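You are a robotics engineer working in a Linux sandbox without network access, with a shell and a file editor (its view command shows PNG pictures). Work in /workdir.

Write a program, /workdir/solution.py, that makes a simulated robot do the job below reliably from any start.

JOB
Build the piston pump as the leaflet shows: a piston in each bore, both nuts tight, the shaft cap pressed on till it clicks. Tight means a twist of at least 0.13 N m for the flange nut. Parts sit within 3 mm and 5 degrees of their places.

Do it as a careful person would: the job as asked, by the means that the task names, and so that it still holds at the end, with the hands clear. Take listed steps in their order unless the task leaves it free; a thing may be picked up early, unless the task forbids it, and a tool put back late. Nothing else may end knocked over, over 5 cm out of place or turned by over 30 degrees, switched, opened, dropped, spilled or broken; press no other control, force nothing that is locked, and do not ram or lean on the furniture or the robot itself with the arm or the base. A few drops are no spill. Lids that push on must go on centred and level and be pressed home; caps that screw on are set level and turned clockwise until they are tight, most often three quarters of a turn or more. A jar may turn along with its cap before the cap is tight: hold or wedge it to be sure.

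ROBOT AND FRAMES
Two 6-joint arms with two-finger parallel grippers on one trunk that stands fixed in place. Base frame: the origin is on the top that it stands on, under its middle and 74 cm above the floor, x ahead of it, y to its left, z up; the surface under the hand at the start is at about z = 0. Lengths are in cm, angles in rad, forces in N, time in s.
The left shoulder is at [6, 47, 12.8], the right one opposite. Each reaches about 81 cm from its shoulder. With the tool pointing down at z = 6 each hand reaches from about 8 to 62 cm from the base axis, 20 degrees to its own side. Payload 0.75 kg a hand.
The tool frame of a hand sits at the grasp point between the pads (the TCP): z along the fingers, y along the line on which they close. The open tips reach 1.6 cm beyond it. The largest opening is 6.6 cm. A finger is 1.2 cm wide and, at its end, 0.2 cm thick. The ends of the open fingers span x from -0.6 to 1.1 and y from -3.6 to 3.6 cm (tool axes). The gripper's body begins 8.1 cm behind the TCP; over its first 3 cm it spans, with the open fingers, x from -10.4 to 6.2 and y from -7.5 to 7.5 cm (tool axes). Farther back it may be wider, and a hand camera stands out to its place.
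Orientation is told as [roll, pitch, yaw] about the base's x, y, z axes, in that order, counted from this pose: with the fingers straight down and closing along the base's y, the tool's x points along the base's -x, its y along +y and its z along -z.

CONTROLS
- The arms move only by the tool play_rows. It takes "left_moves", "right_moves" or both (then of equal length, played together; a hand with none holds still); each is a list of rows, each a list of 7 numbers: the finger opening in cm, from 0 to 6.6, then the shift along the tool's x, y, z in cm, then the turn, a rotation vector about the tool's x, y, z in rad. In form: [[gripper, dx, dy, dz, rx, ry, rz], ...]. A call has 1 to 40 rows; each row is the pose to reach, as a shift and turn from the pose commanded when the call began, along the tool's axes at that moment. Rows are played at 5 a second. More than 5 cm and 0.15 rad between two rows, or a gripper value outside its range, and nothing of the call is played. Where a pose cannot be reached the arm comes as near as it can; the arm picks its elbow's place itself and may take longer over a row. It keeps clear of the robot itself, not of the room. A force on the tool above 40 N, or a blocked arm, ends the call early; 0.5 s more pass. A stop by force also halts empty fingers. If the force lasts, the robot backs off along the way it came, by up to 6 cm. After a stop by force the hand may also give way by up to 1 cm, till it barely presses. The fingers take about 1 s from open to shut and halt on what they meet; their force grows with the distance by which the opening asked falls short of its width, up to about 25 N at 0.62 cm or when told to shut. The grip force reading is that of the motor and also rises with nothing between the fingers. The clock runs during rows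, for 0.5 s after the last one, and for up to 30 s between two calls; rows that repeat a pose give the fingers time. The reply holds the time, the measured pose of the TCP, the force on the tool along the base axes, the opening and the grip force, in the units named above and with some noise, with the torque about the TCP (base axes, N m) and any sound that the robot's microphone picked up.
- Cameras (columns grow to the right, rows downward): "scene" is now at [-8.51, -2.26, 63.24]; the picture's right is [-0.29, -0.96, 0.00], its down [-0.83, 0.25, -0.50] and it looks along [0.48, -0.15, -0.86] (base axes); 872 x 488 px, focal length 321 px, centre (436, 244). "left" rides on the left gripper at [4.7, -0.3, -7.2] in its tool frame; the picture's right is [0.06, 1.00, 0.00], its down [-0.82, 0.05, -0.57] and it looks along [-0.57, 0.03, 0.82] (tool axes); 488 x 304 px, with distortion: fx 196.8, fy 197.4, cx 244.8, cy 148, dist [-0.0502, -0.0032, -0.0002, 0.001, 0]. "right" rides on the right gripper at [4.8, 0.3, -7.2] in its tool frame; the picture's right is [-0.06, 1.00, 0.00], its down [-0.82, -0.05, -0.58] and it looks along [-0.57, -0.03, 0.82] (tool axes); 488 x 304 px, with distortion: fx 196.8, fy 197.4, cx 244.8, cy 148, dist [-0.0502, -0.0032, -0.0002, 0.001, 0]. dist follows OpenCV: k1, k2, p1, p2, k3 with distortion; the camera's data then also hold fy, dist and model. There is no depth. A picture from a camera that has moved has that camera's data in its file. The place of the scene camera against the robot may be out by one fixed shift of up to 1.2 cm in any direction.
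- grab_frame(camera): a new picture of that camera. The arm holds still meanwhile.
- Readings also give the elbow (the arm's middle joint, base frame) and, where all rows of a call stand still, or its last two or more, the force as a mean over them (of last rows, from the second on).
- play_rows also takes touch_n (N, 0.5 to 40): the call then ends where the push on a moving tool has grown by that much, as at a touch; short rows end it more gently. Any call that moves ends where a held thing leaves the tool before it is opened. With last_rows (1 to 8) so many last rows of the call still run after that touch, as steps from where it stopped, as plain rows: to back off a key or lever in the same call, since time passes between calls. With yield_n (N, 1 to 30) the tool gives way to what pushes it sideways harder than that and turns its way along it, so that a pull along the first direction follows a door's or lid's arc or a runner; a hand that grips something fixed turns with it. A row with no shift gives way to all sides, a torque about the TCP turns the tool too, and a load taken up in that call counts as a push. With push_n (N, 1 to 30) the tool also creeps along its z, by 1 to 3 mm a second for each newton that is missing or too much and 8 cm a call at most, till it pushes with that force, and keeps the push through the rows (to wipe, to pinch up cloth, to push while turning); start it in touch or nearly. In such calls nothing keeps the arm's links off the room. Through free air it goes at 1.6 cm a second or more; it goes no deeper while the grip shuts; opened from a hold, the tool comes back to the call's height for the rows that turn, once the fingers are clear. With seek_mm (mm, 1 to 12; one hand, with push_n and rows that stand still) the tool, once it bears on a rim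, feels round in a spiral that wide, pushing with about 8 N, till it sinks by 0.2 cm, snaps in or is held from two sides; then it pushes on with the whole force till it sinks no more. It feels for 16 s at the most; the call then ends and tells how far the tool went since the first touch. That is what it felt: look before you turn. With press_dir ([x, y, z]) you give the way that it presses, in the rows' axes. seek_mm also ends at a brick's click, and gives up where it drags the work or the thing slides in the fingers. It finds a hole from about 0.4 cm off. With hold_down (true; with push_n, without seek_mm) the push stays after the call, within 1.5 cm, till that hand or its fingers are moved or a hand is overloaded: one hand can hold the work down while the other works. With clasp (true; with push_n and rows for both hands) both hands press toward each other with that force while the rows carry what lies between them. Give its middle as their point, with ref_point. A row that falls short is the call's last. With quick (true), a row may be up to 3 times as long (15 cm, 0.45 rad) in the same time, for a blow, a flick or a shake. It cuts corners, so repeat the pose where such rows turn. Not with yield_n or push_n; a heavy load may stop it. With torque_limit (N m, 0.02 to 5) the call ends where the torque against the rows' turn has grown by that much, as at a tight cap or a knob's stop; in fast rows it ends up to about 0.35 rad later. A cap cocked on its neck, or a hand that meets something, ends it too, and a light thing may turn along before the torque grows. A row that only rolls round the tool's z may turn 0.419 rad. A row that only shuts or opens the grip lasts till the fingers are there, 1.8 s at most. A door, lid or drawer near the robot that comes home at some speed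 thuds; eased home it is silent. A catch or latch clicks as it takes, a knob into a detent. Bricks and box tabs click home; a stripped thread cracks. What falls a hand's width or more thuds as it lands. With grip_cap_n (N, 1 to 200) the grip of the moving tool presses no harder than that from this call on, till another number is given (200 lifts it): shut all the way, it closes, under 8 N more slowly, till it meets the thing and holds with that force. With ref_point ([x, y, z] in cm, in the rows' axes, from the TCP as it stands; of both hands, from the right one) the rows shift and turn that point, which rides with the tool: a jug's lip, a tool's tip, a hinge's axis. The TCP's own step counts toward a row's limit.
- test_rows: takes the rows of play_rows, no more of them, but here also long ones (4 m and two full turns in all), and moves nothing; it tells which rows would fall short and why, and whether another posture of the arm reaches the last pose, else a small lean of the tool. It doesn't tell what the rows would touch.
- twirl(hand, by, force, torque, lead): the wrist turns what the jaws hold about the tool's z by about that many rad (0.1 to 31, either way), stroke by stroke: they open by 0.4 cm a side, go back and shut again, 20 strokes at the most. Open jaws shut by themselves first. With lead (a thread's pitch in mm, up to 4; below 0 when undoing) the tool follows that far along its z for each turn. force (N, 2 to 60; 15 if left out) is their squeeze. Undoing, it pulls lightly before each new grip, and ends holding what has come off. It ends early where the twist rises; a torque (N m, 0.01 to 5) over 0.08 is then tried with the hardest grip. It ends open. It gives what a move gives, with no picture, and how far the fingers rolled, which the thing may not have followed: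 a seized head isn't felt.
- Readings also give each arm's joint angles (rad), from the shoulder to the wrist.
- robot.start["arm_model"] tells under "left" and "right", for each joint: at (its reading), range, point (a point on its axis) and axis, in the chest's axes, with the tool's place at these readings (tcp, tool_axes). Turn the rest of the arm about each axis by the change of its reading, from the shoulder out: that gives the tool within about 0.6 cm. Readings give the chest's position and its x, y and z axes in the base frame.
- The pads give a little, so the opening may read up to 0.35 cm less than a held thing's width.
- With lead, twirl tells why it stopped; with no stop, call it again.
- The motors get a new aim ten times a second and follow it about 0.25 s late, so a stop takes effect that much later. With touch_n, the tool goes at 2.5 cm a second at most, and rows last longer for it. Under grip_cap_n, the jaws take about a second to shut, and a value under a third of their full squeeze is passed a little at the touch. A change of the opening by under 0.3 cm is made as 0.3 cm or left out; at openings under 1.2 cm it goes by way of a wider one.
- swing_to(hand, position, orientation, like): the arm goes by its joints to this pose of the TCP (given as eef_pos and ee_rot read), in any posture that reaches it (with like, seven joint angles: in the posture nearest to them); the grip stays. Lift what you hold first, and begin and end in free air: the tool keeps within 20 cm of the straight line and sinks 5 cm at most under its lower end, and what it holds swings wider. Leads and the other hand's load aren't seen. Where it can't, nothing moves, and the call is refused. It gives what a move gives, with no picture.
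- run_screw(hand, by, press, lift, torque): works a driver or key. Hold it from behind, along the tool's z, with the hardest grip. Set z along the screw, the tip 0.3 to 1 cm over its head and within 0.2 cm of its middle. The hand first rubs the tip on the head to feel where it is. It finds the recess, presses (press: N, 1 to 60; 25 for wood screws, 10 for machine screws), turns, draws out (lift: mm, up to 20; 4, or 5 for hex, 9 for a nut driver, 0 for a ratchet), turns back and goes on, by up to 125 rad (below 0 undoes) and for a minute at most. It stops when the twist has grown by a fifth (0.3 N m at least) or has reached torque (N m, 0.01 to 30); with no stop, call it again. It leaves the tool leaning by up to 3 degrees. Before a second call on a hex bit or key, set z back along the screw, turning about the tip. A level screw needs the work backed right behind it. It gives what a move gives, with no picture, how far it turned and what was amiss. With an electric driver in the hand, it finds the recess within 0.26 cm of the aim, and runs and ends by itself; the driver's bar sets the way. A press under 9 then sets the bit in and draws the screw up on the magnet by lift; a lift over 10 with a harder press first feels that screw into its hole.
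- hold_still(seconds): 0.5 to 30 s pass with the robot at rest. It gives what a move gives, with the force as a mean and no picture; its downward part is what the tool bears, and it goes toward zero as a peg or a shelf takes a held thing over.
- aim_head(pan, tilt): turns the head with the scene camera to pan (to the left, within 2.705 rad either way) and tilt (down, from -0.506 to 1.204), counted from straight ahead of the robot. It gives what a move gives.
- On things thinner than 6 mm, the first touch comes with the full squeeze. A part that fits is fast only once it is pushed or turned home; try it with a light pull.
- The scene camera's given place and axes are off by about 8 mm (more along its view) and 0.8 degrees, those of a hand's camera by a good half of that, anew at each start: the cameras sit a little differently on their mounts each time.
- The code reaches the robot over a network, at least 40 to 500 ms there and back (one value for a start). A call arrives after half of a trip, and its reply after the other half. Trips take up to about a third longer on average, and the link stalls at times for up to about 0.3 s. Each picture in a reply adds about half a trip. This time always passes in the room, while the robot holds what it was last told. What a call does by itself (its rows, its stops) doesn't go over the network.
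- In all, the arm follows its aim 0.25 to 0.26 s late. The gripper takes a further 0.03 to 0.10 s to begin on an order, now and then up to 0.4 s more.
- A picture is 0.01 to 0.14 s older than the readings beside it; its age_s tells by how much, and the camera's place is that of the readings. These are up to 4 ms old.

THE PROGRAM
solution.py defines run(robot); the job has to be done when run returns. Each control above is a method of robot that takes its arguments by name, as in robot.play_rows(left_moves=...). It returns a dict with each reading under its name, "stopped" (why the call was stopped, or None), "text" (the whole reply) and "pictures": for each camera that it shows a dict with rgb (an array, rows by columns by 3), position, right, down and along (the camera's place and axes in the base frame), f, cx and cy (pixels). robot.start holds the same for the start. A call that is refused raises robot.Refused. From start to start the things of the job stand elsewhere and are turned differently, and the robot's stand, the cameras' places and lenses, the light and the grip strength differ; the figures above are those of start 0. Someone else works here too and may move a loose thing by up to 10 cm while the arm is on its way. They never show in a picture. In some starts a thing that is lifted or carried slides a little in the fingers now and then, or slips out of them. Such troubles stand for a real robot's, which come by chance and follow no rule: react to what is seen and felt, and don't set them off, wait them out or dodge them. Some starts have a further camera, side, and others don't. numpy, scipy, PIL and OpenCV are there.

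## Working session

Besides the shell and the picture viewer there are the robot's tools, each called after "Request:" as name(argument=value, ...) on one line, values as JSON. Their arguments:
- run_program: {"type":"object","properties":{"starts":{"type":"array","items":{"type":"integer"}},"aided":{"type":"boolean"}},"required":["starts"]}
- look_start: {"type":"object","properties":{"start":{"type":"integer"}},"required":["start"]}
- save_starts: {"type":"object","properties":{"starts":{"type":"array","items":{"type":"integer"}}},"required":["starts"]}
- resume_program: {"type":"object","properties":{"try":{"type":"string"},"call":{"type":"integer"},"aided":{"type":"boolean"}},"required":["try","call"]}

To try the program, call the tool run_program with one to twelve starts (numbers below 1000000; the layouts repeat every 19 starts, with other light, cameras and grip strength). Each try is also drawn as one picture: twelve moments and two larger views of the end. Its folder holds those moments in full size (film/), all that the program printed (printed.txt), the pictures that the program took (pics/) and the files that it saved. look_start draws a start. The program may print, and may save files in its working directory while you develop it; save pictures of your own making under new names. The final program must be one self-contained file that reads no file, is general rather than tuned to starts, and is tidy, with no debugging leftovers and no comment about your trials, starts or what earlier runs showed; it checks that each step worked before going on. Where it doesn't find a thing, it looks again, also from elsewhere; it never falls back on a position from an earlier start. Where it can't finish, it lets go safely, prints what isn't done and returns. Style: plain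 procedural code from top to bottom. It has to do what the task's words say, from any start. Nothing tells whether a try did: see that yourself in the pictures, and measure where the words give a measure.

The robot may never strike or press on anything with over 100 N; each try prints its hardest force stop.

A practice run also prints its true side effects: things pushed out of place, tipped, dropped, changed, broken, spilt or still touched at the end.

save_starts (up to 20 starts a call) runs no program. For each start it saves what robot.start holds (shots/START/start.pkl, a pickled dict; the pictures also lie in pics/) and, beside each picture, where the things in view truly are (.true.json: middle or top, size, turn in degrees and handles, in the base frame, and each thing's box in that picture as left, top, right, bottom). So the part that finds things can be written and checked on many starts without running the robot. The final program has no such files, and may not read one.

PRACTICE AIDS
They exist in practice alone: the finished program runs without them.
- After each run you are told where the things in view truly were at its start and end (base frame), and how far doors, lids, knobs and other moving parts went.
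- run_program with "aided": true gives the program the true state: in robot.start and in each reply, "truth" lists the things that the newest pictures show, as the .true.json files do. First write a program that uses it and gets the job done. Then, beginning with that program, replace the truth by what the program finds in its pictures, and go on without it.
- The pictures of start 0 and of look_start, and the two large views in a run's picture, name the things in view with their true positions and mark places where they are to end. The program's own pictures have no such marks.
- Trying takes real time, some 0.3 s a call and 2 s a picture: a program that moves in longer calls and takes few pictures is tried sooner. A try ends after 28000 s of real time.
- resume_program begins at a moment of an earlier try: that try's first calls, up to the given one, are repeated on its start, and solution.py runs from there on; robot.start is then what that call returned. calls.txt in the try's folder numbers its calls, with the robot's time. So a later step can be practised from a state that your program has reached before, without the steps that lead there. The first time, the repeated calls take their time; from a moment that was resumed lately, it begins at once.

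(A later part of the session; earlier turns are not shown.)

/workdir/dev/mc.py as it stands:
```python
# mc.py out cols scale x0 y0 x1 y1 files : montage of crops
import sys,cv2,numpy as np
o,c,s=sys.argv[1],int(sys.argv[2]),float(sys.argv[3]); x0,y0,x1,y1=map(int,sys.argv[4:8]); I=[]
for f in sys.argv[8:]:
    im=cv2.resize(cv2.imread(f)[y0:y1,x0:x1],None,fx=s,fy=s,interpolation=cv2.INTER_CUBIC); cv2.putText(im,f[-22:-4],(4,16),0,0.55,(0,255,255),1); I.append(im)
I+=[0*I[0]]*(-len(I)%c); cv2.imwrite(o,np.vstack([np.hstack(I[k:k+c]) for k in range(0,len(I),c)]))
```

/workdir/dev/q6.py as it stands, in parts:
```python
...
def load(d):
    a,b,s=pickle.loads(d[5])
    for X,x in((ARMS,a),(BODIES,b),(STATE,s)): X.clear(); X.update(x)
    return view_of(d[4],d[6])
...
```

View /tmp/m1.png

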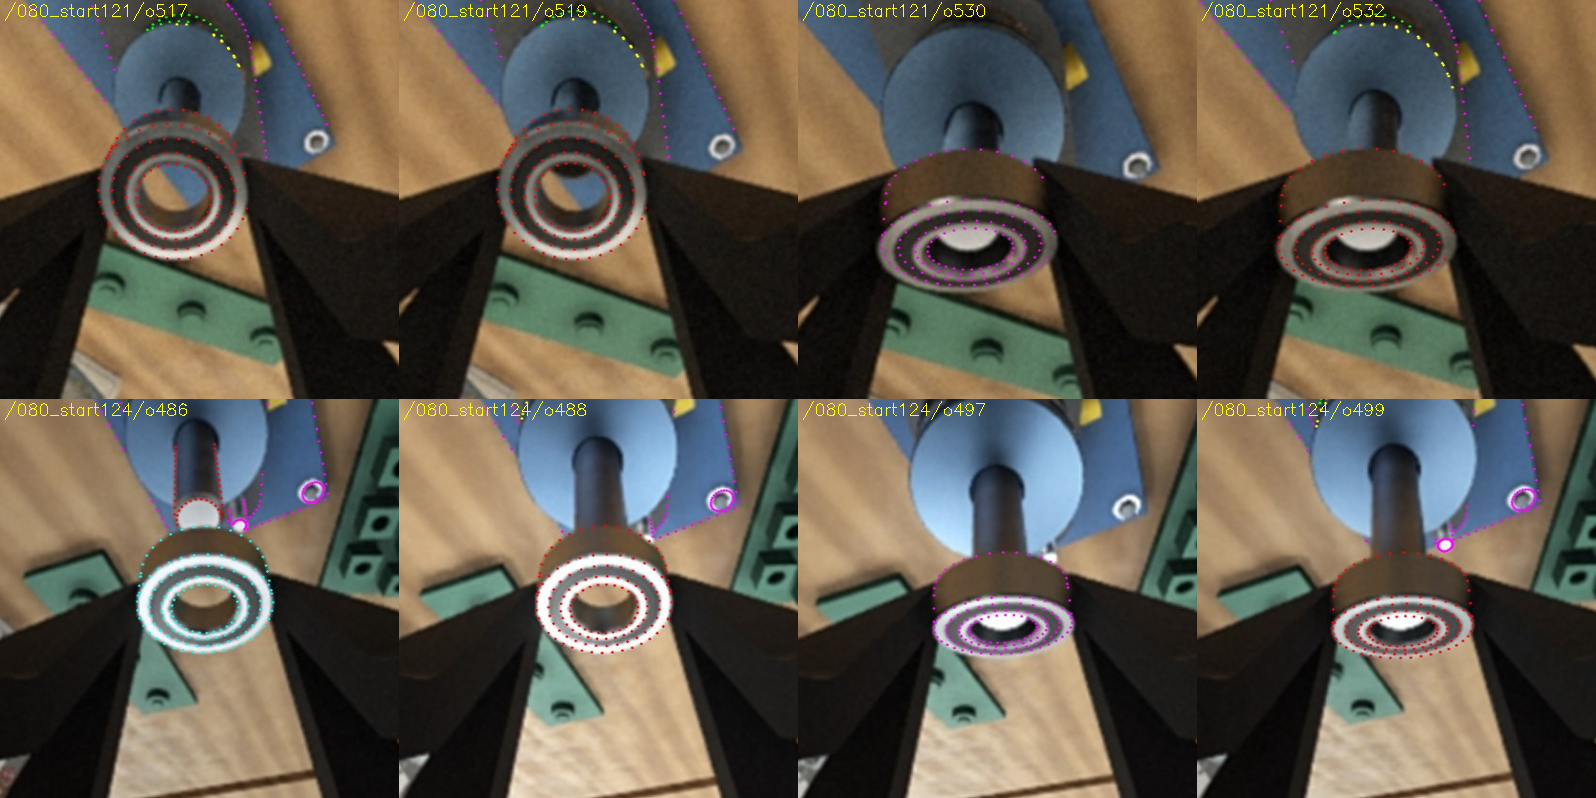

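```bash
cd /workdir/dev; cat > /tmp/a6.py <<'E'
import glob,re,sys
for f in sorted(glob.glob('/workdir/runs/0[78]*_start*/trace.txt')):
    L=open(f).read().split('\n')
    ks=[k for k,l in enumerate(L) if l.startswith('PUT bearing barrel')]
    for k in ks[:1]:
        tilt=[l for l in L[:k] if l.startswith('TAKE')][-1].split()
        shaftfits=0; dives=[]; lows=[]; res=''
        for j,l in enumerate(L[k+1:k+120]):
            if 'fit shaft ' in l and 'rack' not in l and not lows: shaftfits+=1
            m=re.match(r'\s*dive \d+ \[(.*?)\]',l)
            if m and not lows: dives.append([float(x) for x in m[1].split()])
            m=re.match(r'\s*lower \d+ \[(.*?)\] lag \[(.*?)\] \[(.*)\]',l)
            if m: lows.append(([float(x) for x in m[1].split()],[float(x) for x in m[2].split()],float(m[3].split(',')[2])))
            if 'pushed' in l:
                rest=L[k+1+j:k+1+j+14]
                nxt=[x.split()[0] for x in rest if re.match(r'\s*(grip|slide)',x)]
                res=(nxt[0] if nxt else '?')+' '+' '.join(l.split()[2:4]); break
        print(f.split('/')[3].ljust(13),tilt[2][0],tilt[4],'sf',shaftfits,'lineup',dives[-2] if len(dives)>1 else None,'entry',dives[-1] if dives else None,'n',len(lows),'maxlag',max([x[1][2] for x in lows],default=0),'fwd',max([x[1][0] for x in lows],default=0),res)
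E
python3 /tmp/a6.py
```

```text
072_start100  r 0.30 sf 2 lineup [0.3, 0.1, -0.1] entry [1.2, 1.5, 4.5] n 6 maxlag 21.5 fwd 4.5 grip left -0.02
072_start101  r 0.30 sf 2 lineup [0.4, 0.4, 1.0] entry [0.6, -0.1, 4.5] n 6 maxlag 15.9 fwd 4.1 grip left -0.36
072_start106  r 0.00 sf 0 lineup [-0.6, -0.4, -0.5] entry [0.3, 0.8, 3.6] n 4 maxlag 10.6 fwd 3.1 grip left -0.13
072_start110  r 0.00 sf 1 lineup [-0.3, 0.1, 0.0] entry [-0.2, 0.2, 3.4] n 3 maxlag 6.6 fwd 2.2 grip left -0.01
072_start111  r 0.00 sf 1 lineup [0.2, -0.2, 0.2] entry [0.9, 0.5, 2.8] n 4 maxlag 11.9 fwd 2.1 grip left -0.22
072_start112  r 0.00 sf 0 lineup [0.3, 0.5, 0.3] entry [0.0, -0.2, 3.4] n 4 maxlag 9.1 fwd 2.6 grip left -0.10
072_start113  l 0.15 sf 2 lineup [-0.5, -0.5, 0.2] entry [-0.2, -1.0, 4.3] n 7 maxlag 23.7 fwd 5.3 grip left -0.02
072_start95   r 0.00 sf 0 lineup [-0.4, -0.1, 1.4] entry [0.6, 0.7, 4.2] n 5 maxlag 15.1 fwd 2.9 grip left -0.00
072_start96   r 0.30 sf 2 lineup [0.5, 0.2, -0.4] entry [2.1, -0.3, 2.3] n 4 maxlag 14.3 fwd 4.5 grip left -0.03
072_start99   l 0.00 sf 0 lineup [0.7, 0.6, 0.2] entry [0.2, -0.5, 2.7] n 3 maxlag 8.0 fwd 1.7 grip left -0.07
074_start102  r 0.00 sf 0 lineup [0.2, -0.3, 0.3] entry [0.9, 1.2, 2.8] n 5 maxlag 18.4 fwd 3.9 grip left -0.01
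074_start103  r 0.30 sf 2 lineup [-0.6, 0.1, 0.1] entry [0.9, 0.3, 3.9] n 5 maxlag 14.6 fwd 4.4 grip left -0.12
074_start107  r 0.00 sf 0 lineup [-0.1, -0.8, 0.1] entry [1.0, -0.3, 3.7] n 4 maxlag 8.2 fwd 3.4 grip left -0.16
074_start108  r 0.00 sf 1 lineup [-0.2, -0.1, -0.3] entry [1.5, 0.8, 3.2] n 4 maxlag 11.1 fwd 3.9 grip left -0.21
074_start109  r 0.00 sf 1 lineup [0.5, -0.9, -0.6] entry [0.2, 0.6, 3.9] n 3 maxlag 6.5 fwd 2.3 grip left 0.02
074_start76   r 0.00 sf 0 lineup [-0.4, 0.2, 1.1] entry [-0.6, -0.3, 2.7] n 2 maxlag 4.1 fwd 1.4 grip left -0.08
074_start87   r 0.00 sf 0 lineup [-0.4, 0.2, -0.0] entry [-0.5, -0.5, 3.7] n 3 maxlag 7.2 fwd 2.1 grip left 0.01
074_start91   r 0.00 sf 0 lineup [0.0, 0.0, 0.5] entry [-0.0, -0.1, 4.4] n 6 maxlag 20.4 fwd 3.5 grip left -0.02
074_start92   r 0.00 sf 1 lineup [0.3, -0.3, 0.3] entry [0.6, -0.3, 4.1] n 4 maxlag 10.7 fwd 2.8 grip left -0.15
074_start97   r 0.00 sf 1 lineup [0.1, 0.2, 0.2] entry [0.4, 0.3, 3.1] n 4 maxlag 9.8 fwd 2.5 grip left -0.16
074_start98   r 0.00 sf 1 lineup [-0.2, -0.1, -0.0] entry [-0.1, 0.2, 3.2] n 6 maxlag 14.7 fwd 2.0 slide left 0.03
075_start114  r 0.00 sf 0 lineup [-0.2, -0.8, 0.6] entry [0.5, 0.0, 3.9] n 4 maxlag 10.6 fwd 2.5 slide left -0.25
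075_start115  r 0.30 sf 1 lineup [-0.1, 0.2, 0.2] entry [-0.2, 0.1, 2.5] n 3 maxlag 11.4 fwd 2.9 grip left -0.07
075_start116  r 0.00 sf 0 lineup [-0.3, -0.4, 0.0] entry [0.2, -0.2, 3.5] n 3 maxlag 7.4 fwd 2.0 grip left -0.34
075_start117  r 0.00 sf 0 lineup [0.3, -0.9, 0.0] entry [0.7, -0.2, 3.3] n 4 maxlag 10.5 fwd 2.6 grip left -0.33
075_start118  l 0.00 sf 0 lineup [-0.4, 0.5, 1.3] entry [-0.7, 0.3, 3.1] n 3 maxlag 6.9 fwd 1.8 grip left -0.18
075_start119  r 0.30 sf 1 lineup [0.5, 0.1, -0.7] entry [1.1, -1.2, 2.0] n 7 maxlag 24.1 fwd 4.4 grip left -0.19
075_start120  r 0.30 sf 1 lineup [0.4, 0.3, -0.5] entry [1.4, 1.1, 6.0] n 6 maxlag 17.3 fwd 5.2 grip left 0.02
075_start121  r 0.00 sf 0 lineup [0.5, 0.7, 0.1] entry [0.2, 0.7, 4.0] n 6 maxlag 17.3 fwd 3.0 grip left -0.33
075_start122  r 0.30 sf 1 lineup [-1.0, -0.6, -0.3] entry [0.2, 0.1, 3.8] n 5 maxlag 15.5 fwd 3.7 grip left -0.28
075_start123  r 0.00 sf 0 lineup [-0.8, -0.4, -0.1] entry [-0.5, 0.2, 2.0] n 5 maxlag 13.9 fwd 3.1 grip left -0.22
075_start124  r 0.30 sf 1 lineup [0.3, -0.2, -0.9] entry [0.4, -0.7, 4.2] n 5 maxlag 16.7 fwd 3.3 grip left 0.03
075_start125  r 0.00 sf 0 lineup [0.1, -0.4, 0.9] entry [0.7, 0.4, 4.4] n 6 maxlag 19.0 fwd 3.8 grip left -0.17
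076_start126  r 0.00 sf 0 lineup [0.2, -0.5, -1.4] entry [1.0, 0.0, 3.2] n 4 maxlag 10.1 fwd 2.8 grip left -0.36
076_start127  r 0.00 sf 0 lineup [-0.3, 0.6, 0.3] entry [0.4, 0.4, 2.8] n 2 maxlag 6.0 fwd 2.4 grip left -0.05
076_start128  r 0.00 sf 0 lineup [0.3, 0.1, -0.8] entry [0.5, -0.1, 2.8] n 5 maxlag 17.0 fwd 3.2 grip left -0.21
076_start129  r 0.00 sf 0 lineup [0.2, 0.4, 1.2] entry [1.4, 0.0, 4.0] n 5 maxlag 15.1 fwd 3.3 grip left -0.31
076_start130  r 0.00 sf 0 lineup [-0.6, -0.2, 1.1] entry [0.9, 0.4, 3.6] n 4 maxlag 11.4 fwd 2.9 grip left -0.25
076_start131  r 0.00 sf 0 lineup [-0.0, 0.4, -0.2] entry [0.2, -0.0, 3.6] n 6 maxlag 16.9 fwd 2.7 grip left -0.00
076_start132  l 0.15 sf 1 lineup [0.2, 0.5, -0.3] entry [0.4, -0.1, 3.5] n 5 maxlag 16.8 fwd 3.5 grip left -0.08
076_start133  r 0.00 sf 0 lineup [-0.7, 0.2, 0.4] entry [0.8, -0.2, 3.0] n 4 maxlag 10.5 fwd 2.7 grip left -0.20
076_start137  l 0.00 sf 0 lineup [-0.2, 0.6, 0.9] entry [1.3, 0.9, 1.6] n 3 maxlag 10.2 fwd 1.9 grip left -0.13
076_start77   r 0.30 sf 1 lineup [-0.2, 0.4, -0.7] entry [1.6, 0.2, 4.9] n 5 maxlag 15.8 fwd 3.7 grip left -0.13
076_start93   r 0.00 sf 0 lineup [-0.1, 0.5, -0.3] entry [0.4, 0.2, 3.8] n 4 maxlag 10.0 fwd 2.8 grip left -0.04
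080_start120  r 0.30 sf 1 lineup [0.2, 0.7, 0.9] entry [0.9, 0.2, 4.3] n 5 maxlag 15.1 fwd 5.7 grip left -0.05
080_start121  r 0.00 sf 0 lineup [0.1, 0.0, -1.4] entry [1.5, -0.7, 5.5] n 7 maxlag 25.2 fwd 4.6 slide left -0.68
080_start124  r 0.30 sf 1 lineup [-0.4, -0.4, 0.1] entry [0.3, -0.6, 5.3] n 5 maxlag 16.1 fwd 4.6 slide left -0.04
080_start131  r 0.00 sf 0 lineup [0.2, 0.4, 1.0] entry [-0.7, 0.2, 3.0] n 4 maxlag 8.6 fwd 2.2 grip left -0.37
```

```bash
cd /workdir/dev; cat redo.py; python3 - <<'E'
import pickle
L=pickle.load(open('/workdir/runs/080_start124/log.pkl','rb'))
for k in (486,488,497):
    r=L[k][2]; print(k,list(r.keys()))
    for t in r['truth']:
        if any(w in str(t) for w in ('shaft','barrel','thrust')): print('  ',t)
E
```

```text
"""redo.py SRC RUN: replays a whole run's log offline with the code it ran, and saves the state at each look."""
import sys,glob,pickle,types,os
src,run_=sys.argv[1:3]
exec(compile(''.join(open(f).read() for f in sorted(glob.glob('/workdir/dev/%s/*.py'%src))),'src','exec'))
L=pickle.load(open('/workdir/runs/%s/log.pkl'%run_,'rb')); pos=[0]; S={}
class Refused(Exception): pass
def mk(n):
    def f(**kw):
        pos[0]+=1; m,k,r=L[pos[0]]
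        assert m==n,(pos,m,n)
        if isinstance(r,str): raise Refused(r)
        return r
    return f
robot=types.SimpleNamespace(start=L[0][2],Refused=Refused,**{n:mk(n) for n in('play_rows','grab_frame','swing_to','hold_still')})
_look=look
def look(hand):
    v=_look(hand); f=sys._getframe(1); chain=[]
    while f: chain.append((f.f_code.co_name,{k:x for k,x in f.f_locals.items() if k in('name','share','pistons','names')})); f=f.f_back
    S[pos[0]]=(hand,chain[:-1],pickle.dumps((ARMS,BODIES,{k:x for k,x in STATE.items() if k!='robot'})),L[pos[0]][2]['pictures'][hand])
    return v
try: run(robot)
except Exception as e: print('diverged',pos,repr(e))
print(run_,pos,len(L),len(S)); pickle.dump(S,open('/workdir/runs/%s/states.pkl'%run_,'wb'))
486 ['stopped', 'text', 'taken', 'truth', 'pictures']
   {'name': 'cylinder barrel', 'centre': [28.5, 5.0, 7.1], 'size': [5.8, 5.8, 5.0], 'yaw': -142.0, 'tilt': 0, 'foot_top_z': [4.6, 9.6]}
   {'name': 'drive shaft', 'centre': [28.5, 5.1, 11.0], 'size': [1.6, 1.6, 10.8], 'yaw': -86.0, 'tilt': 1, 'foot_top_z': [5.6, 16.4]}
   {'name': 'thrust plate', 'centre': [28.4, 5.1, 10.7], 'size': [5.8, 5.8, 0.6], 'yaw': -72.0, 'tilt': 0, 'foot_top_z': [10.4, 11.1]}
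   {'name': 'shaft bearing', 'centre': [28.4, 5.5, 19.7], 'size': [3.5, 3.5, 1.1], 'yaw': -110.0, 'tilt': 1, 'foot_top_z': [19.1, 20.2]}
   {'name': 'shaft cap', 'centre': [14.4, -29.8, 2.2], 'size': [2.2, 2.2, 1.9], 'yaw': -109.0, 'tilt': 0, 'foot_top_z': [1.2, 3.1]}
   {'name': 'shaft holder', 'centre': [18.5, -26.5, 2.0], 'size': [16.0, 9.0, 4.0], 'yaw': -109.0, 'tilt': 0, 'foot_top_z': [0.0, 4.0]}
488 ['stopped', 'text', 'taken', 'truth', 'pictures']
   {'name': 'cylinder barrel', 'centre': [28.5, 5.0, 7.1], 'size': [5.8, 5.8, 5.0], 'yaw': -142.0, 'tilt': 0, 'foot_top_z': [4.6, 9.6]}
   {'name': 'drive shaft', 'centre': [28.5, 5.1, 11.0], 'size': [1.6, 1.6, 10.8], 'yaw': -86.0, 'tilt': 1, 'foot_top_z': [5.6, 16.4]}
   {'name': 'thrust plate', 'centre': [28.4, 5.1, 10.7], 'size': [5.8, 5.8, 0.6], 'yaw': -72.0, 'tilt': 0, 'foot_top_z': [10.4, 11.1]}
   {'name': 'shaft bearing', 'centre': [28.6, 5.6, 17.5], 'size': [3.5, 3.5, 1.1], 'yaw': -111.0, 'tilt': 1, 'foot_top_z': [16.9, 18.1]}
   {'name': 'shaft cap', 'centre': [14.4, -29.8, 2.2], 'size': [2.2, 2.2, 1.9], 'yaw': -109.0, 'tilt': 0, 'foot_top_z': [1.2, 3.1]}
   {'name': 'shaft holder', 'centre': [18.5, -26.5, 2.0], 'size': [16.0, 9.0, 4.0], 'yaw': -109.0, 'tilt': 0, 'foot_top_z': [0.0, 4.0]}
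497 ['stopped', 'text', 'taken', 'truth', 'pictures']
   {'name': 'cylinder barrel', 'centre': [28.5, 5.0, 7.1], 'size': [5.8, 5.8, 5.0], 'yaw': -142.0, 'tilt': 0, 'foot_top_z': [4.6, 9.6]}
   {'name': 'drive shaft', 'centre': [28.5, 5.0, 11.0], 'size': [1.6, 1.6, 10.8], 'yaw': -87.0, 'tilt': 1, 'foot_top_z': [5.6, 16.4]}
   {'name': 'thrust plate', 'centre': [28.5, 5.1, 10.7], 'size': [5.8, 5.8, 0.6], 'yaw': -72.0, 'tilt': 0, 'foot_top_z': [10.4, 11.1]}
   {'name': 'shaft bearing', 'centre': [28.5, 5.2, 16.3], 'size': [3.5, 3.5, 1.1], 'yaw': -113.0, 'tilt': 14, 'foot_top_z': [15.4, 17.3]}
   {'name': 'shaft cap', 'centre': [14.4, -29.8, 2.2], 'size': [2.2, 2.2, 1.9], 'yaw': -109.0, 'tilt': 0, 'foot_top_z': [1.2, 3.1]}
   {'name': 'shaft holder', 'centre': [18.5, -26.5, 2.0], 'size': [16.0, 9.0, 4.0], 'yaw': -109.0, 'tilt': 0, 'foot_top_z': [0.0, 4.0]}
```

```bash
cd /workdir/dev; (python3 redo.py src_v17 080_start121 &  python3 redo.py src_v17 080_start124; wait) 2>&1 | tail -5; sed -n 1538,1815p /workdir/runs/080_start121/trace.txt | sed 's/  */ /g' | cut -c1-150 | grep -v "rack\|fit base\|fit ev" | head -150
```

```text
Still running in the background as job /tmp/bash_jobs.1000/d1e46c9b621e (pid 24971).
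```

```bash
cd /workdir/dev; sed -n 1538,1815p /workdir/runs/080_start121/trace.txt | sed 's/  */ /g' | cut -c1-150 | grep -v "rack\|fit base" | head -130; A=/workdir/runs/080_start121; python3 mc.py /tmp/m1.png 3 0.5 0 0 1080 672 $A/o544.jpg $A/o546.jpg $A/o548.jpg $A/o550.jpg $A/o552.jpg $A/o554.jpg
```

```text
 fit ev 356
 fit bearing 0.01/1.00 [ 0.01 -0. 0. 0. 0. -0. ]
 LOOK AT [ 16.77 -15.59 0.55] 8 0
 travel 545 right [ 15.8 -18.43 8.55] miss [ 0.13 0.04 -0.25] t 1017.5
 look 546 right
 fit LOSE bearing
 fit ev 103
 fit bearing 0.54/1.00 [ 0.11 -0.03 0.07 0.01 0. 0.01]
 fit ev 137
 fit bearing 0.48/1.00 [-0.03 -0.13 -0.12 -0.13 -0.02 -0.01]
 fit ev 116
 fit bearing 0.48/1.00 [ 0.02 0.93 -0.43 -0.16 -0.06 -0. ]
 fit ev 108
 fit bearing 0.54/1.00 [-0.04 -0.14 0.3 0.03 0.07 0.01]
 fit ev 138
 fit bearing 0.70/1.00 [ 0.09 0.03 -0.2 0.02 -0.07 -0.01]
 fit ev 158
 fit bearing 0.70/1.00 [ 0.39 0.05 0.49 0.1 -0.34 -0. ]
 fit ev 161
 fit bearing 0.71/1.00 [ 0.08 0.15 -0.89 0.03 -0.37 0.14]
 fit ev 161
 fit bearing 0.67/1.00 [ 2.94 0.19 1.36 -0.13 0.28 -0.13]
 fit ev 131
 fit bearing 0.71/1.00 [ 0.68 1.25 -1.95 0.01 -0.07 -0.08]
 fit ev 163
 fit bearing 0.51/1.00 [ 3.18 3.43 -0.31 -0.12 -0.13 0. ]
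 fit ev 172
 fit bearing 0.66/1.00 [ 1.01 1.57 -2.93 0.01 -0.06 -0.1 ]
 fit ev 160
 fit bearing 0.60/1.00 [ 4. 0.17 2.02 -0.07 0.29 -0.12]
 fit ev 132
 LOOK AT [ 16.77 -15.59 0.55] 8 0.9
 travel 547 right [ 18.39 -18.12 8.55] miss [ 0.06 -0.09 -0.15] t 1023.8
 look 548 right
 fit bearing 0.28/1.00 [-0.09 -0.09 -0.01 0. -0.01 -0.11]
 fit bearing 0.44/1.00 [-1.05 -0.14 0.07 -0.05 0.48 0.06]
 fit LOSE bearing
 fit ev 92
 fit bearing 0.37/1.00 [-0.13 0.09 -0.07 -0. 0.01 0.02]
 fit bearing 0.32/1.00 [ 0.24 0.39 -0.55 0.13 -0.02 -0. ]
 fit bearing 0.34/1.00 [-0.04 -0.04 -0.02 -0. -0.01 0. ]
 fit bearing 0.58/1.00 [-0.25 -0.33 0.17 -0.2 0.27 -0.01]
 fit ev 134
 fit bearing 0.42/1.00 [-0.32 0.34 -0.66 0.02 0.12 -0.03]
 fit bearing 0.48/1.00 [-0.76 0.42 -0.64 -0.13 0.53 -0. ]
 fit ev 120
 fit bearing 0.49/1.00 [-0.17 -0.09 -1.4 -0.42 -0.01 -0.1 ]
 fit ev 123
 fit bearing 0.59/1.00 [ 2.72 0.92 0.44 0. 0.41 -0.08]
 fit ev 117
 fit bearing 0.40/1.00 [-0.87 1.14 -2.41 -0.08 0.44 -0.04]
 fit bearing 0.33/1.00 [ 0.16 -0.18 0.1 0. -0.08 0.12]
 fit bearing 0.47/1.00 [ 0.17 -0.41 0.49 0.02 -0.01 0.01]
 fit ev 118
 LOOK AT [ 16.77 -15.59 0.55] 8 -0.9
 travel 549 right [ 13.95 -16.59 8.55] miss [-0.1 -0. -0.14] t 1031.5
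 look 550 right
 fit housing 0.81/0.44 [-0.06 0.06 0.02 0. 0. -0. ]
 fit bearing 0.15/1.00 [ 0.04 0.12 -0.11 0. -0.01 -0.02]
 fit bearing 0.34/1.00 [ 0.31 0.02 0.4 -0.02 -0.63 -0.11]
 fit LOSE bearing
 fit ev 190
 fit bearing 0.38/1.00 [ 0.27 -0.03 -0.04 -0.01 -0.01 -0.03]
 fit bearing 0.39/1.00 [-0.02 0.12 0.3 -0.09 0. -0. ]
 fit bearing 0.36/1.00 [ 0.03 0.09 -0.09 -0.12 -0.03 0. ]
 fit bearing 0.42/1.00 [ 0.95 -0.08 -0.78 -0.09 -0.31 -0.02]
 fit ev 209
 fit bearing 0.50/1.00 [-0.11 0.51 0.27 0.41 0.06 0.09]
 fit ev 211
 fit bearing 0.40/1.00 [ 1.18 -0.17 -1.25 -0.24 -0.36 -0. ]
 fit bearing 0.40/1.00 [ 1.32 0.85 0.24 -0.08 -0. -0.03]
 fit bearing 0.35/1.00 [ 1.08 0.3 0.49 -0.05 0.04 0.1 ]
 fit bearing 0.40/1.00 [ 0.74 0.46 0.07 -0.09 -0.01 -0.14]
 fit bearing 0.55/1.00 [-0.3 -0.21 -0.74 -0.44 0.42 0.04]
 fit ev 235
 fit bearing 0.32/1.00 [-1.43 0.21 0.57 0.16 -0.24 0.02]
 fit bearing 0.38/1.00 [ 1.76 -0.02 -2.33 -0.22 -0.49 -0.05]
 fit bearing 0.36/1.00 [ 1.69 1.14 -0.12 -0.08 -0.02 -0.35]
 LOOK AT [19.32 -1.59 1.73] 8 0
 travel 551 right [18.47 -4.47 9.73] miss [-0.17 0.33 -0.16] t 1038.0
 look 552 right
 fit LOSE bearing
 fit ev 98
 fit bearing 0.20/1.00 [ 0.03 -0.1 0.12 -0.28 0.02 -0. ]
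 fit bearing 0.14/1.00 [-0. 0.09 0.59 0.11 -0.01 0. ]
 fit bearing 0.19/1.00 [ 0.01 0.16 -0.01 -0. 0.01 0. ]
 fit bearing 0.17/1.00 [-0.29 0.05 0.21 0.14 -0.02 0.08]
 fit bearing 0.16/1.00 [-1.75 -0.4 1.14 0.02 -0.15 -0. ]
 fit bearing 0.28/1.00 [-0.65 0.15 1.69 0.05 0.09 0. ]
 fit bearing 0.14/1.00 [ 0.22 0.09 0.52 0.03 -0.05 0.01]
 fit bearing 0.37/1.00 [-0.69 0.12 -0.72 0.05 0.38 0.03]
 fit bearing 0.41/1.00 [ 0.33 -0.03 -0.16 0.12 0.35 -0.04]
 fit bearing 0.20/1.00 [-1.26 -0.05 1.34 0.13 -0.16 0.18]
 fit bearing 0.25/1.00 [-1.05 0.24 1.29 -0. 0.2 0.1 ]
 fit bearing 0.30/1.00 [-0.7 1.03 1.38 0. 0.18 -0.09]
 fit bearing 0.18/1.00 [ 0.02 0.2 -0.5 -0.12 0.09 0.01]
 LOOK AT [18.27 -5.22 5.73] 8 0
 travel 553 right [17.43 -8.1 13.73] miss [-0.03 -0.02 -0.16] t 1041.5
 look 554 right
 fit LOSE bearing
 fit ev 178
 fit bearing 0.43/1.00 [-0. 0.24 0.13 0.04 -0.02 0. ]
 fit ev 200
 fit bearing 0.62/1.00 [-0.04 -0.01 -1.36 0.1 0.09 -0. ]
 fit ev 246
 fit bearing 0.19/1.00 [ 0.01 0.04 0.08 -0.33 0.02 -0. ]
 fit bearing 0.62/1.00 [-0.05 -0.19 -1.33 -0.15 0.11 -0. ]
 fit ev 248
 fit bearing 0.44/1.00 [-0.42 0.44 0.27 0.06 -0.05 0. ]
 fit ev 200
 fit bearing 0.76/1.00 [ 2.13 -1.17 -1.7 0.1 0.11 0.04]
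 fit ev 233
 fit bearing 0.45/1.00 [ 0.27 0.1 -0.03 0.07 -0.04 0.01]
 fit ev 202
 fit bearing 0.22/1.00 [-0.62 -0.14 0.54 0.19 -0.16 0.03]
 fit bearing 0.71/1.00 [ 2.94 -1.54 -1.77 0.1 0.11 0. ]
 fit ev 235
 fit bearing 0.19/1.00 [-0.98 0.58 0.63 0.29 -0.08 0.1 ]
 fit bearing 0.22/1.00 [ 0.64 0.5 0.02 0.14 -0.15 -0.01]
 fit bearing 0.30/1.00 [-1.62 0.79 1.76 -0.19 0.03 -0.24]
 fit bearing 0.78/1.00 [ 3.03 -0.57 -1.64 -0.15 0.12 -0. ]
 fit ev 253
 fit bearing 0.32/1.00 [-1.02 0.69 1.55 0.04 0.19 -0.05]
 LOOK AT [18.27 -5.22 5.73] 8 0.9
 travel 555 right [20. -7.67 13.73] miss [-0.01 0.15 -0.15] t 1047.3
 look 556 right
 fit bearing 0.23/1.00 [ 0.03 0.13 -0.08 0. -0.01 -0. ]
 fit bearing 0.36/1.00 [-1.07 0.47 0.28 0.01 -0.2 -0. ]
 fit LOSE bearing
 fit ev 71
```

View /tmp/m1.png

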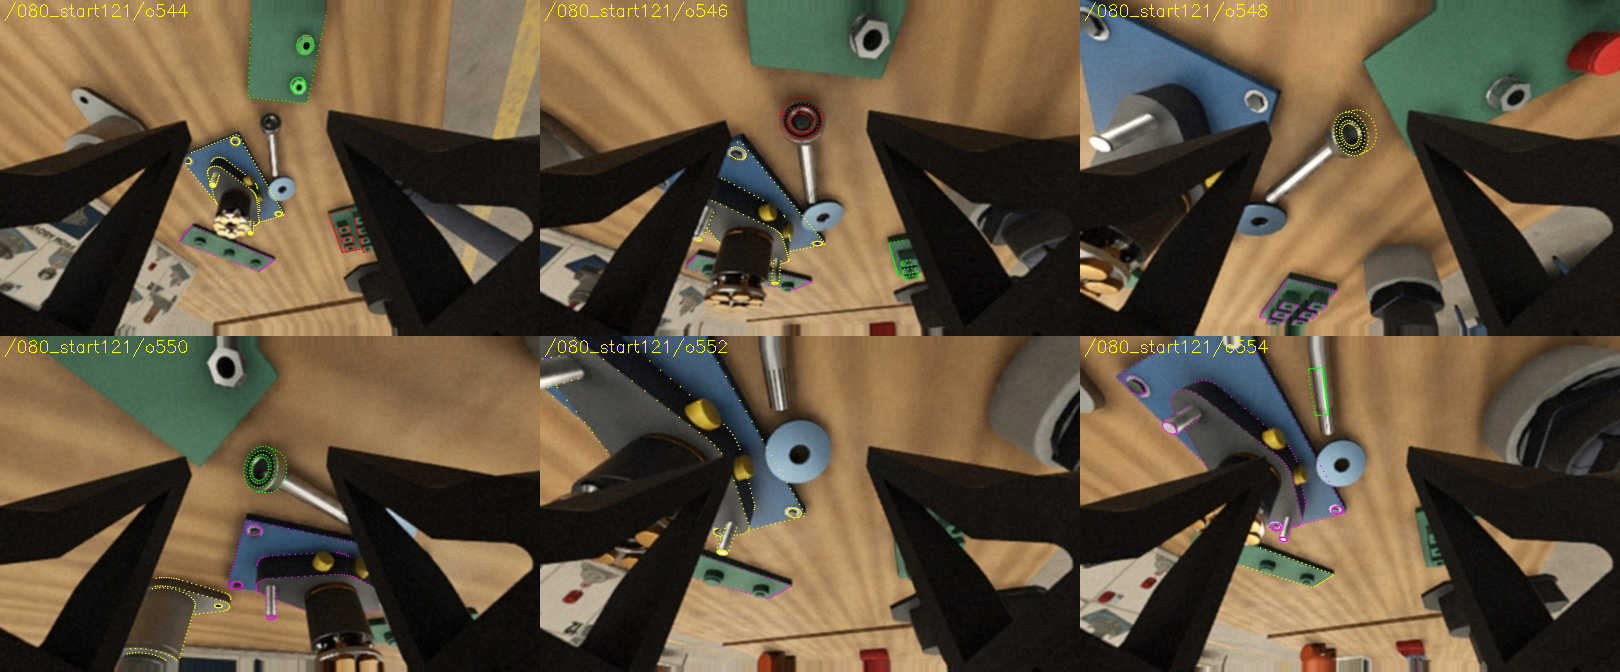

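```bash
cd /workdir/dev; cat > /tmp/a7.py <<'E'
import glob,re,sys
for f in sorted(glob.glob('/workdir/runs/0[78]*_start*/trace.txt')):
    L=open(f).read().split('\n')
    ks=[k for k,l in enumerate(L) if l.startswith('PUT bearing barrel')]
    for k in ks[:1]:
        tilt=[l for l in L[:k] if l.startswith('TAKE')][-1].split()
        dives=[]; lows=[]; res=''; holds=[]
        for j,l in enumerate(L[k+1:k+120]):
            m=re.match(r'\s*dive \d+ \[(.*?)\]',l)
            if m and not lows: dives.append([float(x) for x in m[1].split()])
            m=re.match(r'\s*lower \d+ \[(.*?)\] lag \[(.*?)\] \[(.*)\]',l)
            if m: lows.append(([float(x) for x in m[1].split()],[float(x) for x in m[2].split()],float(m[3].split(',')[2])))
            if 'pushed' in l:
                rest=L[k+1+j:k+1+j+14]
                fits=[x for x in rest[:8] if 'fit bearing' in x]
                res=re.sub(r' +',' ',max(fits,key=lambda x:float(x.split()[2][:4])))[13:]; break
        if lows:
            h0=0.5+dives[-1][2]/10; h1=max(0,h0-0.8)+lows[0][1][2]/10
            print(f.split('/')[3][2:].ljust(11),tilt[4],'%.2f'%(h0-1.1),' '.join('%.2f'%(h1-1.1+x[0][2]-lows[0][0][2]) for x in lows).ljust(42),res)
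E
python3 /tmp/a7.py; cat /tmp/bash_jobs.1000/d1e46c9b621e/stdout | head -5
```

```text
2_start100  0.30 -0.15 -0.44 -0.42 -0.61 -0.66 -0.94 -1.12        0.79/0.99 [ 0.01 0. 0.01 0. -0.03 0. ]
2_start101  0.30 -0.15 -0.53 -0.66 -0.68 -0.87 -1.01 -1.46        0.66/0.85 [-0.13 -0.01 0.09 -0. 0.14 -0. ]
2_start106  0.00 -0.24 -0.51 -0.67 -0.81 -1.23                    0.68/1.00 [ 0. -0.01 0. -0. -0. -0. ]
2_start110  0.00 -0.26 -0.54 -0.83 -1.09                          0.65/1.00 [ 0.01 -0. 0.48 0. 0.01 0. ]
2_start111  0.00 -0.32 -0.65 -0.66 -0.85 -1.32                    0.69/1.00 [-0. -0.01 0. -0.01 -0. 0. ]
2_start112  0.00 -0.26 -0.59 -0.62 -1.04 -1.19                    0.69/1.00 [ 0.01 -0. 0.01 0. -0. 0. ]
2_start113  0.15 -0.17 -0.40 -0.60 -0.61 -0.79 -0.83 -0.95 -1.12  0.74/0.98 [-0.02 0. 0.16 -0. -0. 0. ]
2_start95   0.00 -0.18 -0.59 -0.59 -0.60 -0.96 -1.09              0.69/1.00 [-0.01 -0. 0. 0.01 0.01 -0. ]
2_start96   0.30 -0.37 -0.37 -0.57 -0.92 -1.12                    0.78/0.98 [ 0.01 -0. 0. -0. -0.01 0. ]
2_start99   0.00 -0.33 -0.74 -0.72 -1.17                          0.71/1.00 [0. 0. 0.01 0. 0. 0. ]
4_start102  0.00 -0.32 -0.58 -0.59 -0.66 -0.79 -1.10              0.60/1.00 [ 0. -0.02 0.02 -0.01 0.03 -0. ]
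4_start103  0.30 -0.21 -0.40 -0.40 -0.86 -1.04 -1.23              0.74/0.99 [ 0. 0.01 0.25 0. 0.01 -0. ]
4_start107  0.00 -0.23 -0.61 -0.64 -1.00 -1.25                    0.70/1.00 [-0. -0. -0. 0. 0. 0.]
4_start108  0.00 -0.28 -0.41 -0.66 -0.84 -1.30                    0.76/1.00 [ 0. -0. 0. -0. -0. 0.]
4_start109  0.00 -0.21 -0.58 -0.82 -1.09                          0.76/0.99 [-0. -0.02 0.55 -0.01 -0. 0. ]
4_start76   0.00 -0.33 -0.69 -1.17                                0.67/1.00 [-0.01 -0.01 0. 0. 0.01 0. ]
4_start87   0.00 -0.23 -0.43 -0.83 -1.08                          0.63/0.99 [-0.01 0. -0.01 -0. -0.01 0. ]
4_start91   0.00 -0.16 -0.45 -0.56 -0.57 -0.67 -0.96 -1.10        0.68/0.99 [ 0. 0. 0. 0.01 -0. -0. ]
4_start92   0.00 -0.19 -0.41 -0.55 -0.90 -1.25                    0.84/0.99 [ 0.01 0. 0.69 -0. 0. 0.03]
4_start97   0.00 -0.29 -0.40 -0.63 -1.03 -1.25                    0.65/0.94 [ 0. -0.01 0. -0.01 -0.01 -0. ]
4_start98   0.00 -0.28 -0.52 -0.86 -0.97 -0.99 -1.04 -1.06        0.77/0.99 [ 0.03 -0.23 0.4 -0.23 -0.02 -0. ]
5_start114  0.00 -0.21 -0.52 -0.53 -0.87 -1.35                    0.73/0.94 [-0.01 0.02 0.9 0. 0.01 0.02]
5_start115  0.30 -0.35 -0.45 -0.55 -1.16                          0.86/0.99 [ 0.01 0. 0.01 0. -0.01 0. ]
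5_start116  0.00 -0.25 -0.57 -0.66 -1.44                          0.78/0.95 [ 0. -0. 0. -0. -0.01 0. ]
5_start117  0.00 -0.27 -0.53 -0.62 -0.85 -1.42                    0.70/0.96 [ 0. -0.01 0. -0. -0. -0. ]
5_start118  0.00 -0.29 -0.56 -0.72 -1.27                          0.74/1.00 [ 0.01 0.01 0.5 0. -0. 0. ]
5_start119  0.30 -0.40 -0.49 -0.61 -0.63 -0.67 -0.73 -1.05 -1.31  0.82/0.99 [ 0.05 0.01 0.13 0. -0.07 0. ]
5_start120  0.30 0.00 -0.09 -0.65 -0.70 -0.77 -0.96 -1.09        0.59/1.00 [ 0.03 -0. 0.14 -0.01 -0.11 0.01]
5_start121  0.00 -0.20 -0.52 -0.67 -0.71 -0.75 -0.94 -1.42        0.71/0.85 [ 0.04 0.01 0.21 0.01 -0.05 0.01]
5_start122  0.30 -0.22 -0.40 -0.66 -0.67 -0.85 -1.38              0.79/0.85 [-0. -0. -0.01 -0.01 0. -0. ]
5_start123  0.00 -0.40 -0.52 -0.72 -0.81 -1.04 -1.31              0.69/0.97 [ 0.05 -0.07 0.25 -0.04 -0.04 0.01]
5_start124  0.30 -0.18 -0.36 -0.55 -0.70 -0.93 -1.07              0.80/0.96 [-0.03 0. 0.48 -0. 0.01 -0. ]
5_start125  0.00 -0.16 -0.46 -0.62 -0.63 -0.73 -0.85 -1.26        0.73/0.97 [ 0.01 -0.01 0.07 -0.02 -0.02 0. ]
6_start126  0.00 -0.28 -0.40 -0.71 -0.93 -1.46                    0.76/0.85 [-0. 0. -0.01 0. 0.01 -0. ]
6_start127  0.00 -0.32 -0.50 -1.15                                0.73/1.00 [ 0.01 -0.01 0.44 -0. -0.01 0. ]
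6_start128  0.00 -0.32 -0.48 -0.71 -0.75 -0.81 -1.30              0.75/0.99 [ 0. -0. -0. -0. -0. -0.]
6_start129  0.00 -0.20 -0.41 -0.50 -0.66 -0.94 -1.40              0.69/0.96 [-0. 0.02 0.09 -0.01 -0.01 0. ]
6_start130  0.00 -0.24 -0.46 -0.52 -0.86 -1.35                    0.74/0.97 [-0. 0.01 -0.01 0. -0. -0. ]
6_start131  0.00 -0.24 -0.48 -0.75 -0.85 -0.88 -0.95 -1.08        0.86/0.99 [ 0.13 -0.01 0.1 -0.02 -0.16 0.02]
6_start132  0.15 -0.25 -0.43 -0.43 -0.61 -0.95 -1.17              0.80/1.00 [-0. 0. -0. 0. 0. 0.]
6_start133  0.00 -0.30 -0.54 -0.53 -0.92 -1.30                    0.70/0.99 [ 0.01 -0.01 0.66 -0.01 -0.02 0. ]
6_start137  0.00 -0.44 -0.45 -0.66 -1.23                          0.67/0.99 [ 0.05 0.02 0.64 0.02 -0.05 -0.01]
6_start77   0.30 -0.11 -0.14 -0.53 -0.54 -0.74 -1.22              0.78/1.00 [ 0.04 0. 0.03 -0. -0.05 -0. ]
6_start93   0.00 -0.22 -0.61 -0.78 -0.76 -1.14                    0.66/0.99 [-0.02 -0.01 0.1 -0.01 0.01 0. ]
0_start120  0.30 -0.17 -0.37 -0.67 -0.70 -0.93 -1.14              0.62/1.00 [-0.01 -0.02 0.05 -0.02 0.01 -0. ]
0_start121  0.00 -0.05 -0.44 -0.45 -0.46 -0.51 -0.84 -0.89 -1.78  0.48/0.64 [ 0.13 0.05 1.74 0.18 -0.44 -0.03]
0_start124  0.30 -0.07 -0.46 -0.46 -0.58 -0.94 -1.13              0.62/1.00 [ 0.15 0.04 0.56 0.01 -0.33 0.01]
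0_start131  0.00 -0.30 -0.58 -0.59 -1.05 -1.47                    0.82/0.88 [ 0.05 -0. 0.12 0.01 -0.03 -0.01]
```

```bash
sleep 200; cat /tmp/bash_jobs.1000/d1e46c9b621e/rc; head -4 /tmp/bash_jobs.1000/d1e46c9b621e/stdout; ls -la /workdir/runs/080_start12[14]/states.pkl; ps aux | grep redo | head -3
```

```text
agent    25049  0.0  0.0   4320  2620 ?        S    07:15   0:00 grep redo
cat: /tmp/bash_jobs.1000/d1e46c9b621e/rc: No such file or directory
ls: cannot access '/workdir/runs/080_start12[14]/states.pkl': No such file or directory
```

```bash
cd /workdir/dev; cat /tmp/bash_jobs.1000/d1e46c9b621e/rc 2>/dev/null; ps aux | grep -c "redo.py"; ls; wc -l src/*.py; ls /workdir/runs | tail -30
```

```text
2
V0.pkl
V1.pkl
V2.pkl
V3.pkl
crop.py
d1.py
d10.py
d2.py
d3.py
d4.py
d5.py
d6.py
d7.py
d8.py
d9.py
dl.py
e1.py
e10.py
e11.py
e12.py
e13.py
e14.py
e15.py
e16.py
e17.py
e18.py
e19.py
e2.py
e20.py
e21.py
e22.py
e23.py
e24.py
e25.py
e26.py
e27.py
e28.py
e29.py
e3.py
e30.py
e31.py
e32.py
e33.py
e34.py
e35.py
e36.py
e37.py
e38.py
e39.py
e40.py
e41.py
e42.py
e43.py
e44.py
e45.py
ed.py
f1.py
f2.py
g1.py
g2.py
g20.py
g21.py
g22.py
g3.py
g4.py
g5.py
g6.py
g7.py
g8.py
g9.py
h1.py
h2.py
harness.py
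holds.py
ins.py
k1.py
k2.py
k3.py
k4.py
k5.py
kin.py
lib.py
mc.py
mk.sh
mont.py
o1.py
o2.py
o3.py
o4.py
o5.py
o6.py
o7.py
off.py
p.json
p1.py
p10.py
p11.py
p12.py
p13.py
p14.py
p15.py
p16.py
p17.py
p18.py
p19.py
p2.py
p20.py
p21.py
p22.py
p23.py
p3.py
p4.py
p5.py
p6.py
p7.py
p8.py
p9.py
pd.py
pw.py
q1.py
q2.py
q3.py
q4.py
q5.py
q6.py
r1.py
r10.py
r11.py
r12.py
r13.py
r2.py
r3.py
r4.py
r5.py
r6.py
r7.py
r8.py
r9.py
redo.py
redo_r.py
replay.py
res.py
rot.py
s1.py
s2.py
s3.py
s4.py
src
src_v1
src_v10
src_v11
src_v12
src_v13
src_v14
src_v15
src_v16
src_v17
src_v2
src_v3
src_v4
src_v5
src_v6
src_v7
src_v8
src_v9
stat2.py
stat3.py
t1.py
t10.py
t11.py
t2.py
t20.py
t3.py
t4.py
t5.py
t6.py
tr.sh
u1.py
und.py
v1.py
v2.py
v3.py
v4.py
v5.py
x1.py
x2.py
x3.py
x4.py
xlib.py
   244 src/a_geometry.py
   311 src/b_arm.py
   249 src/c_vision.py
   232 src/d_find.py
   314 src/e_plan.py
   323 src/f_search.py
   386 src/g_work.py
   171 src/h_special.py
    53 src/i_main.py
  2283 total
075_start115
075_start116
075_start117
075_start118
075_start119
075_start120
075_start121
075_start122
075_start123
075_start124
075_start125
076_start126
076_start127
076_start128
076_start129
076_start130
076_start131
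076_start132
076_start133
076_start137
076_start139
076_start77
076_start93
077_start139
078_start139
079_start139
080_start120
080_start121
080_start124
080_start131
```

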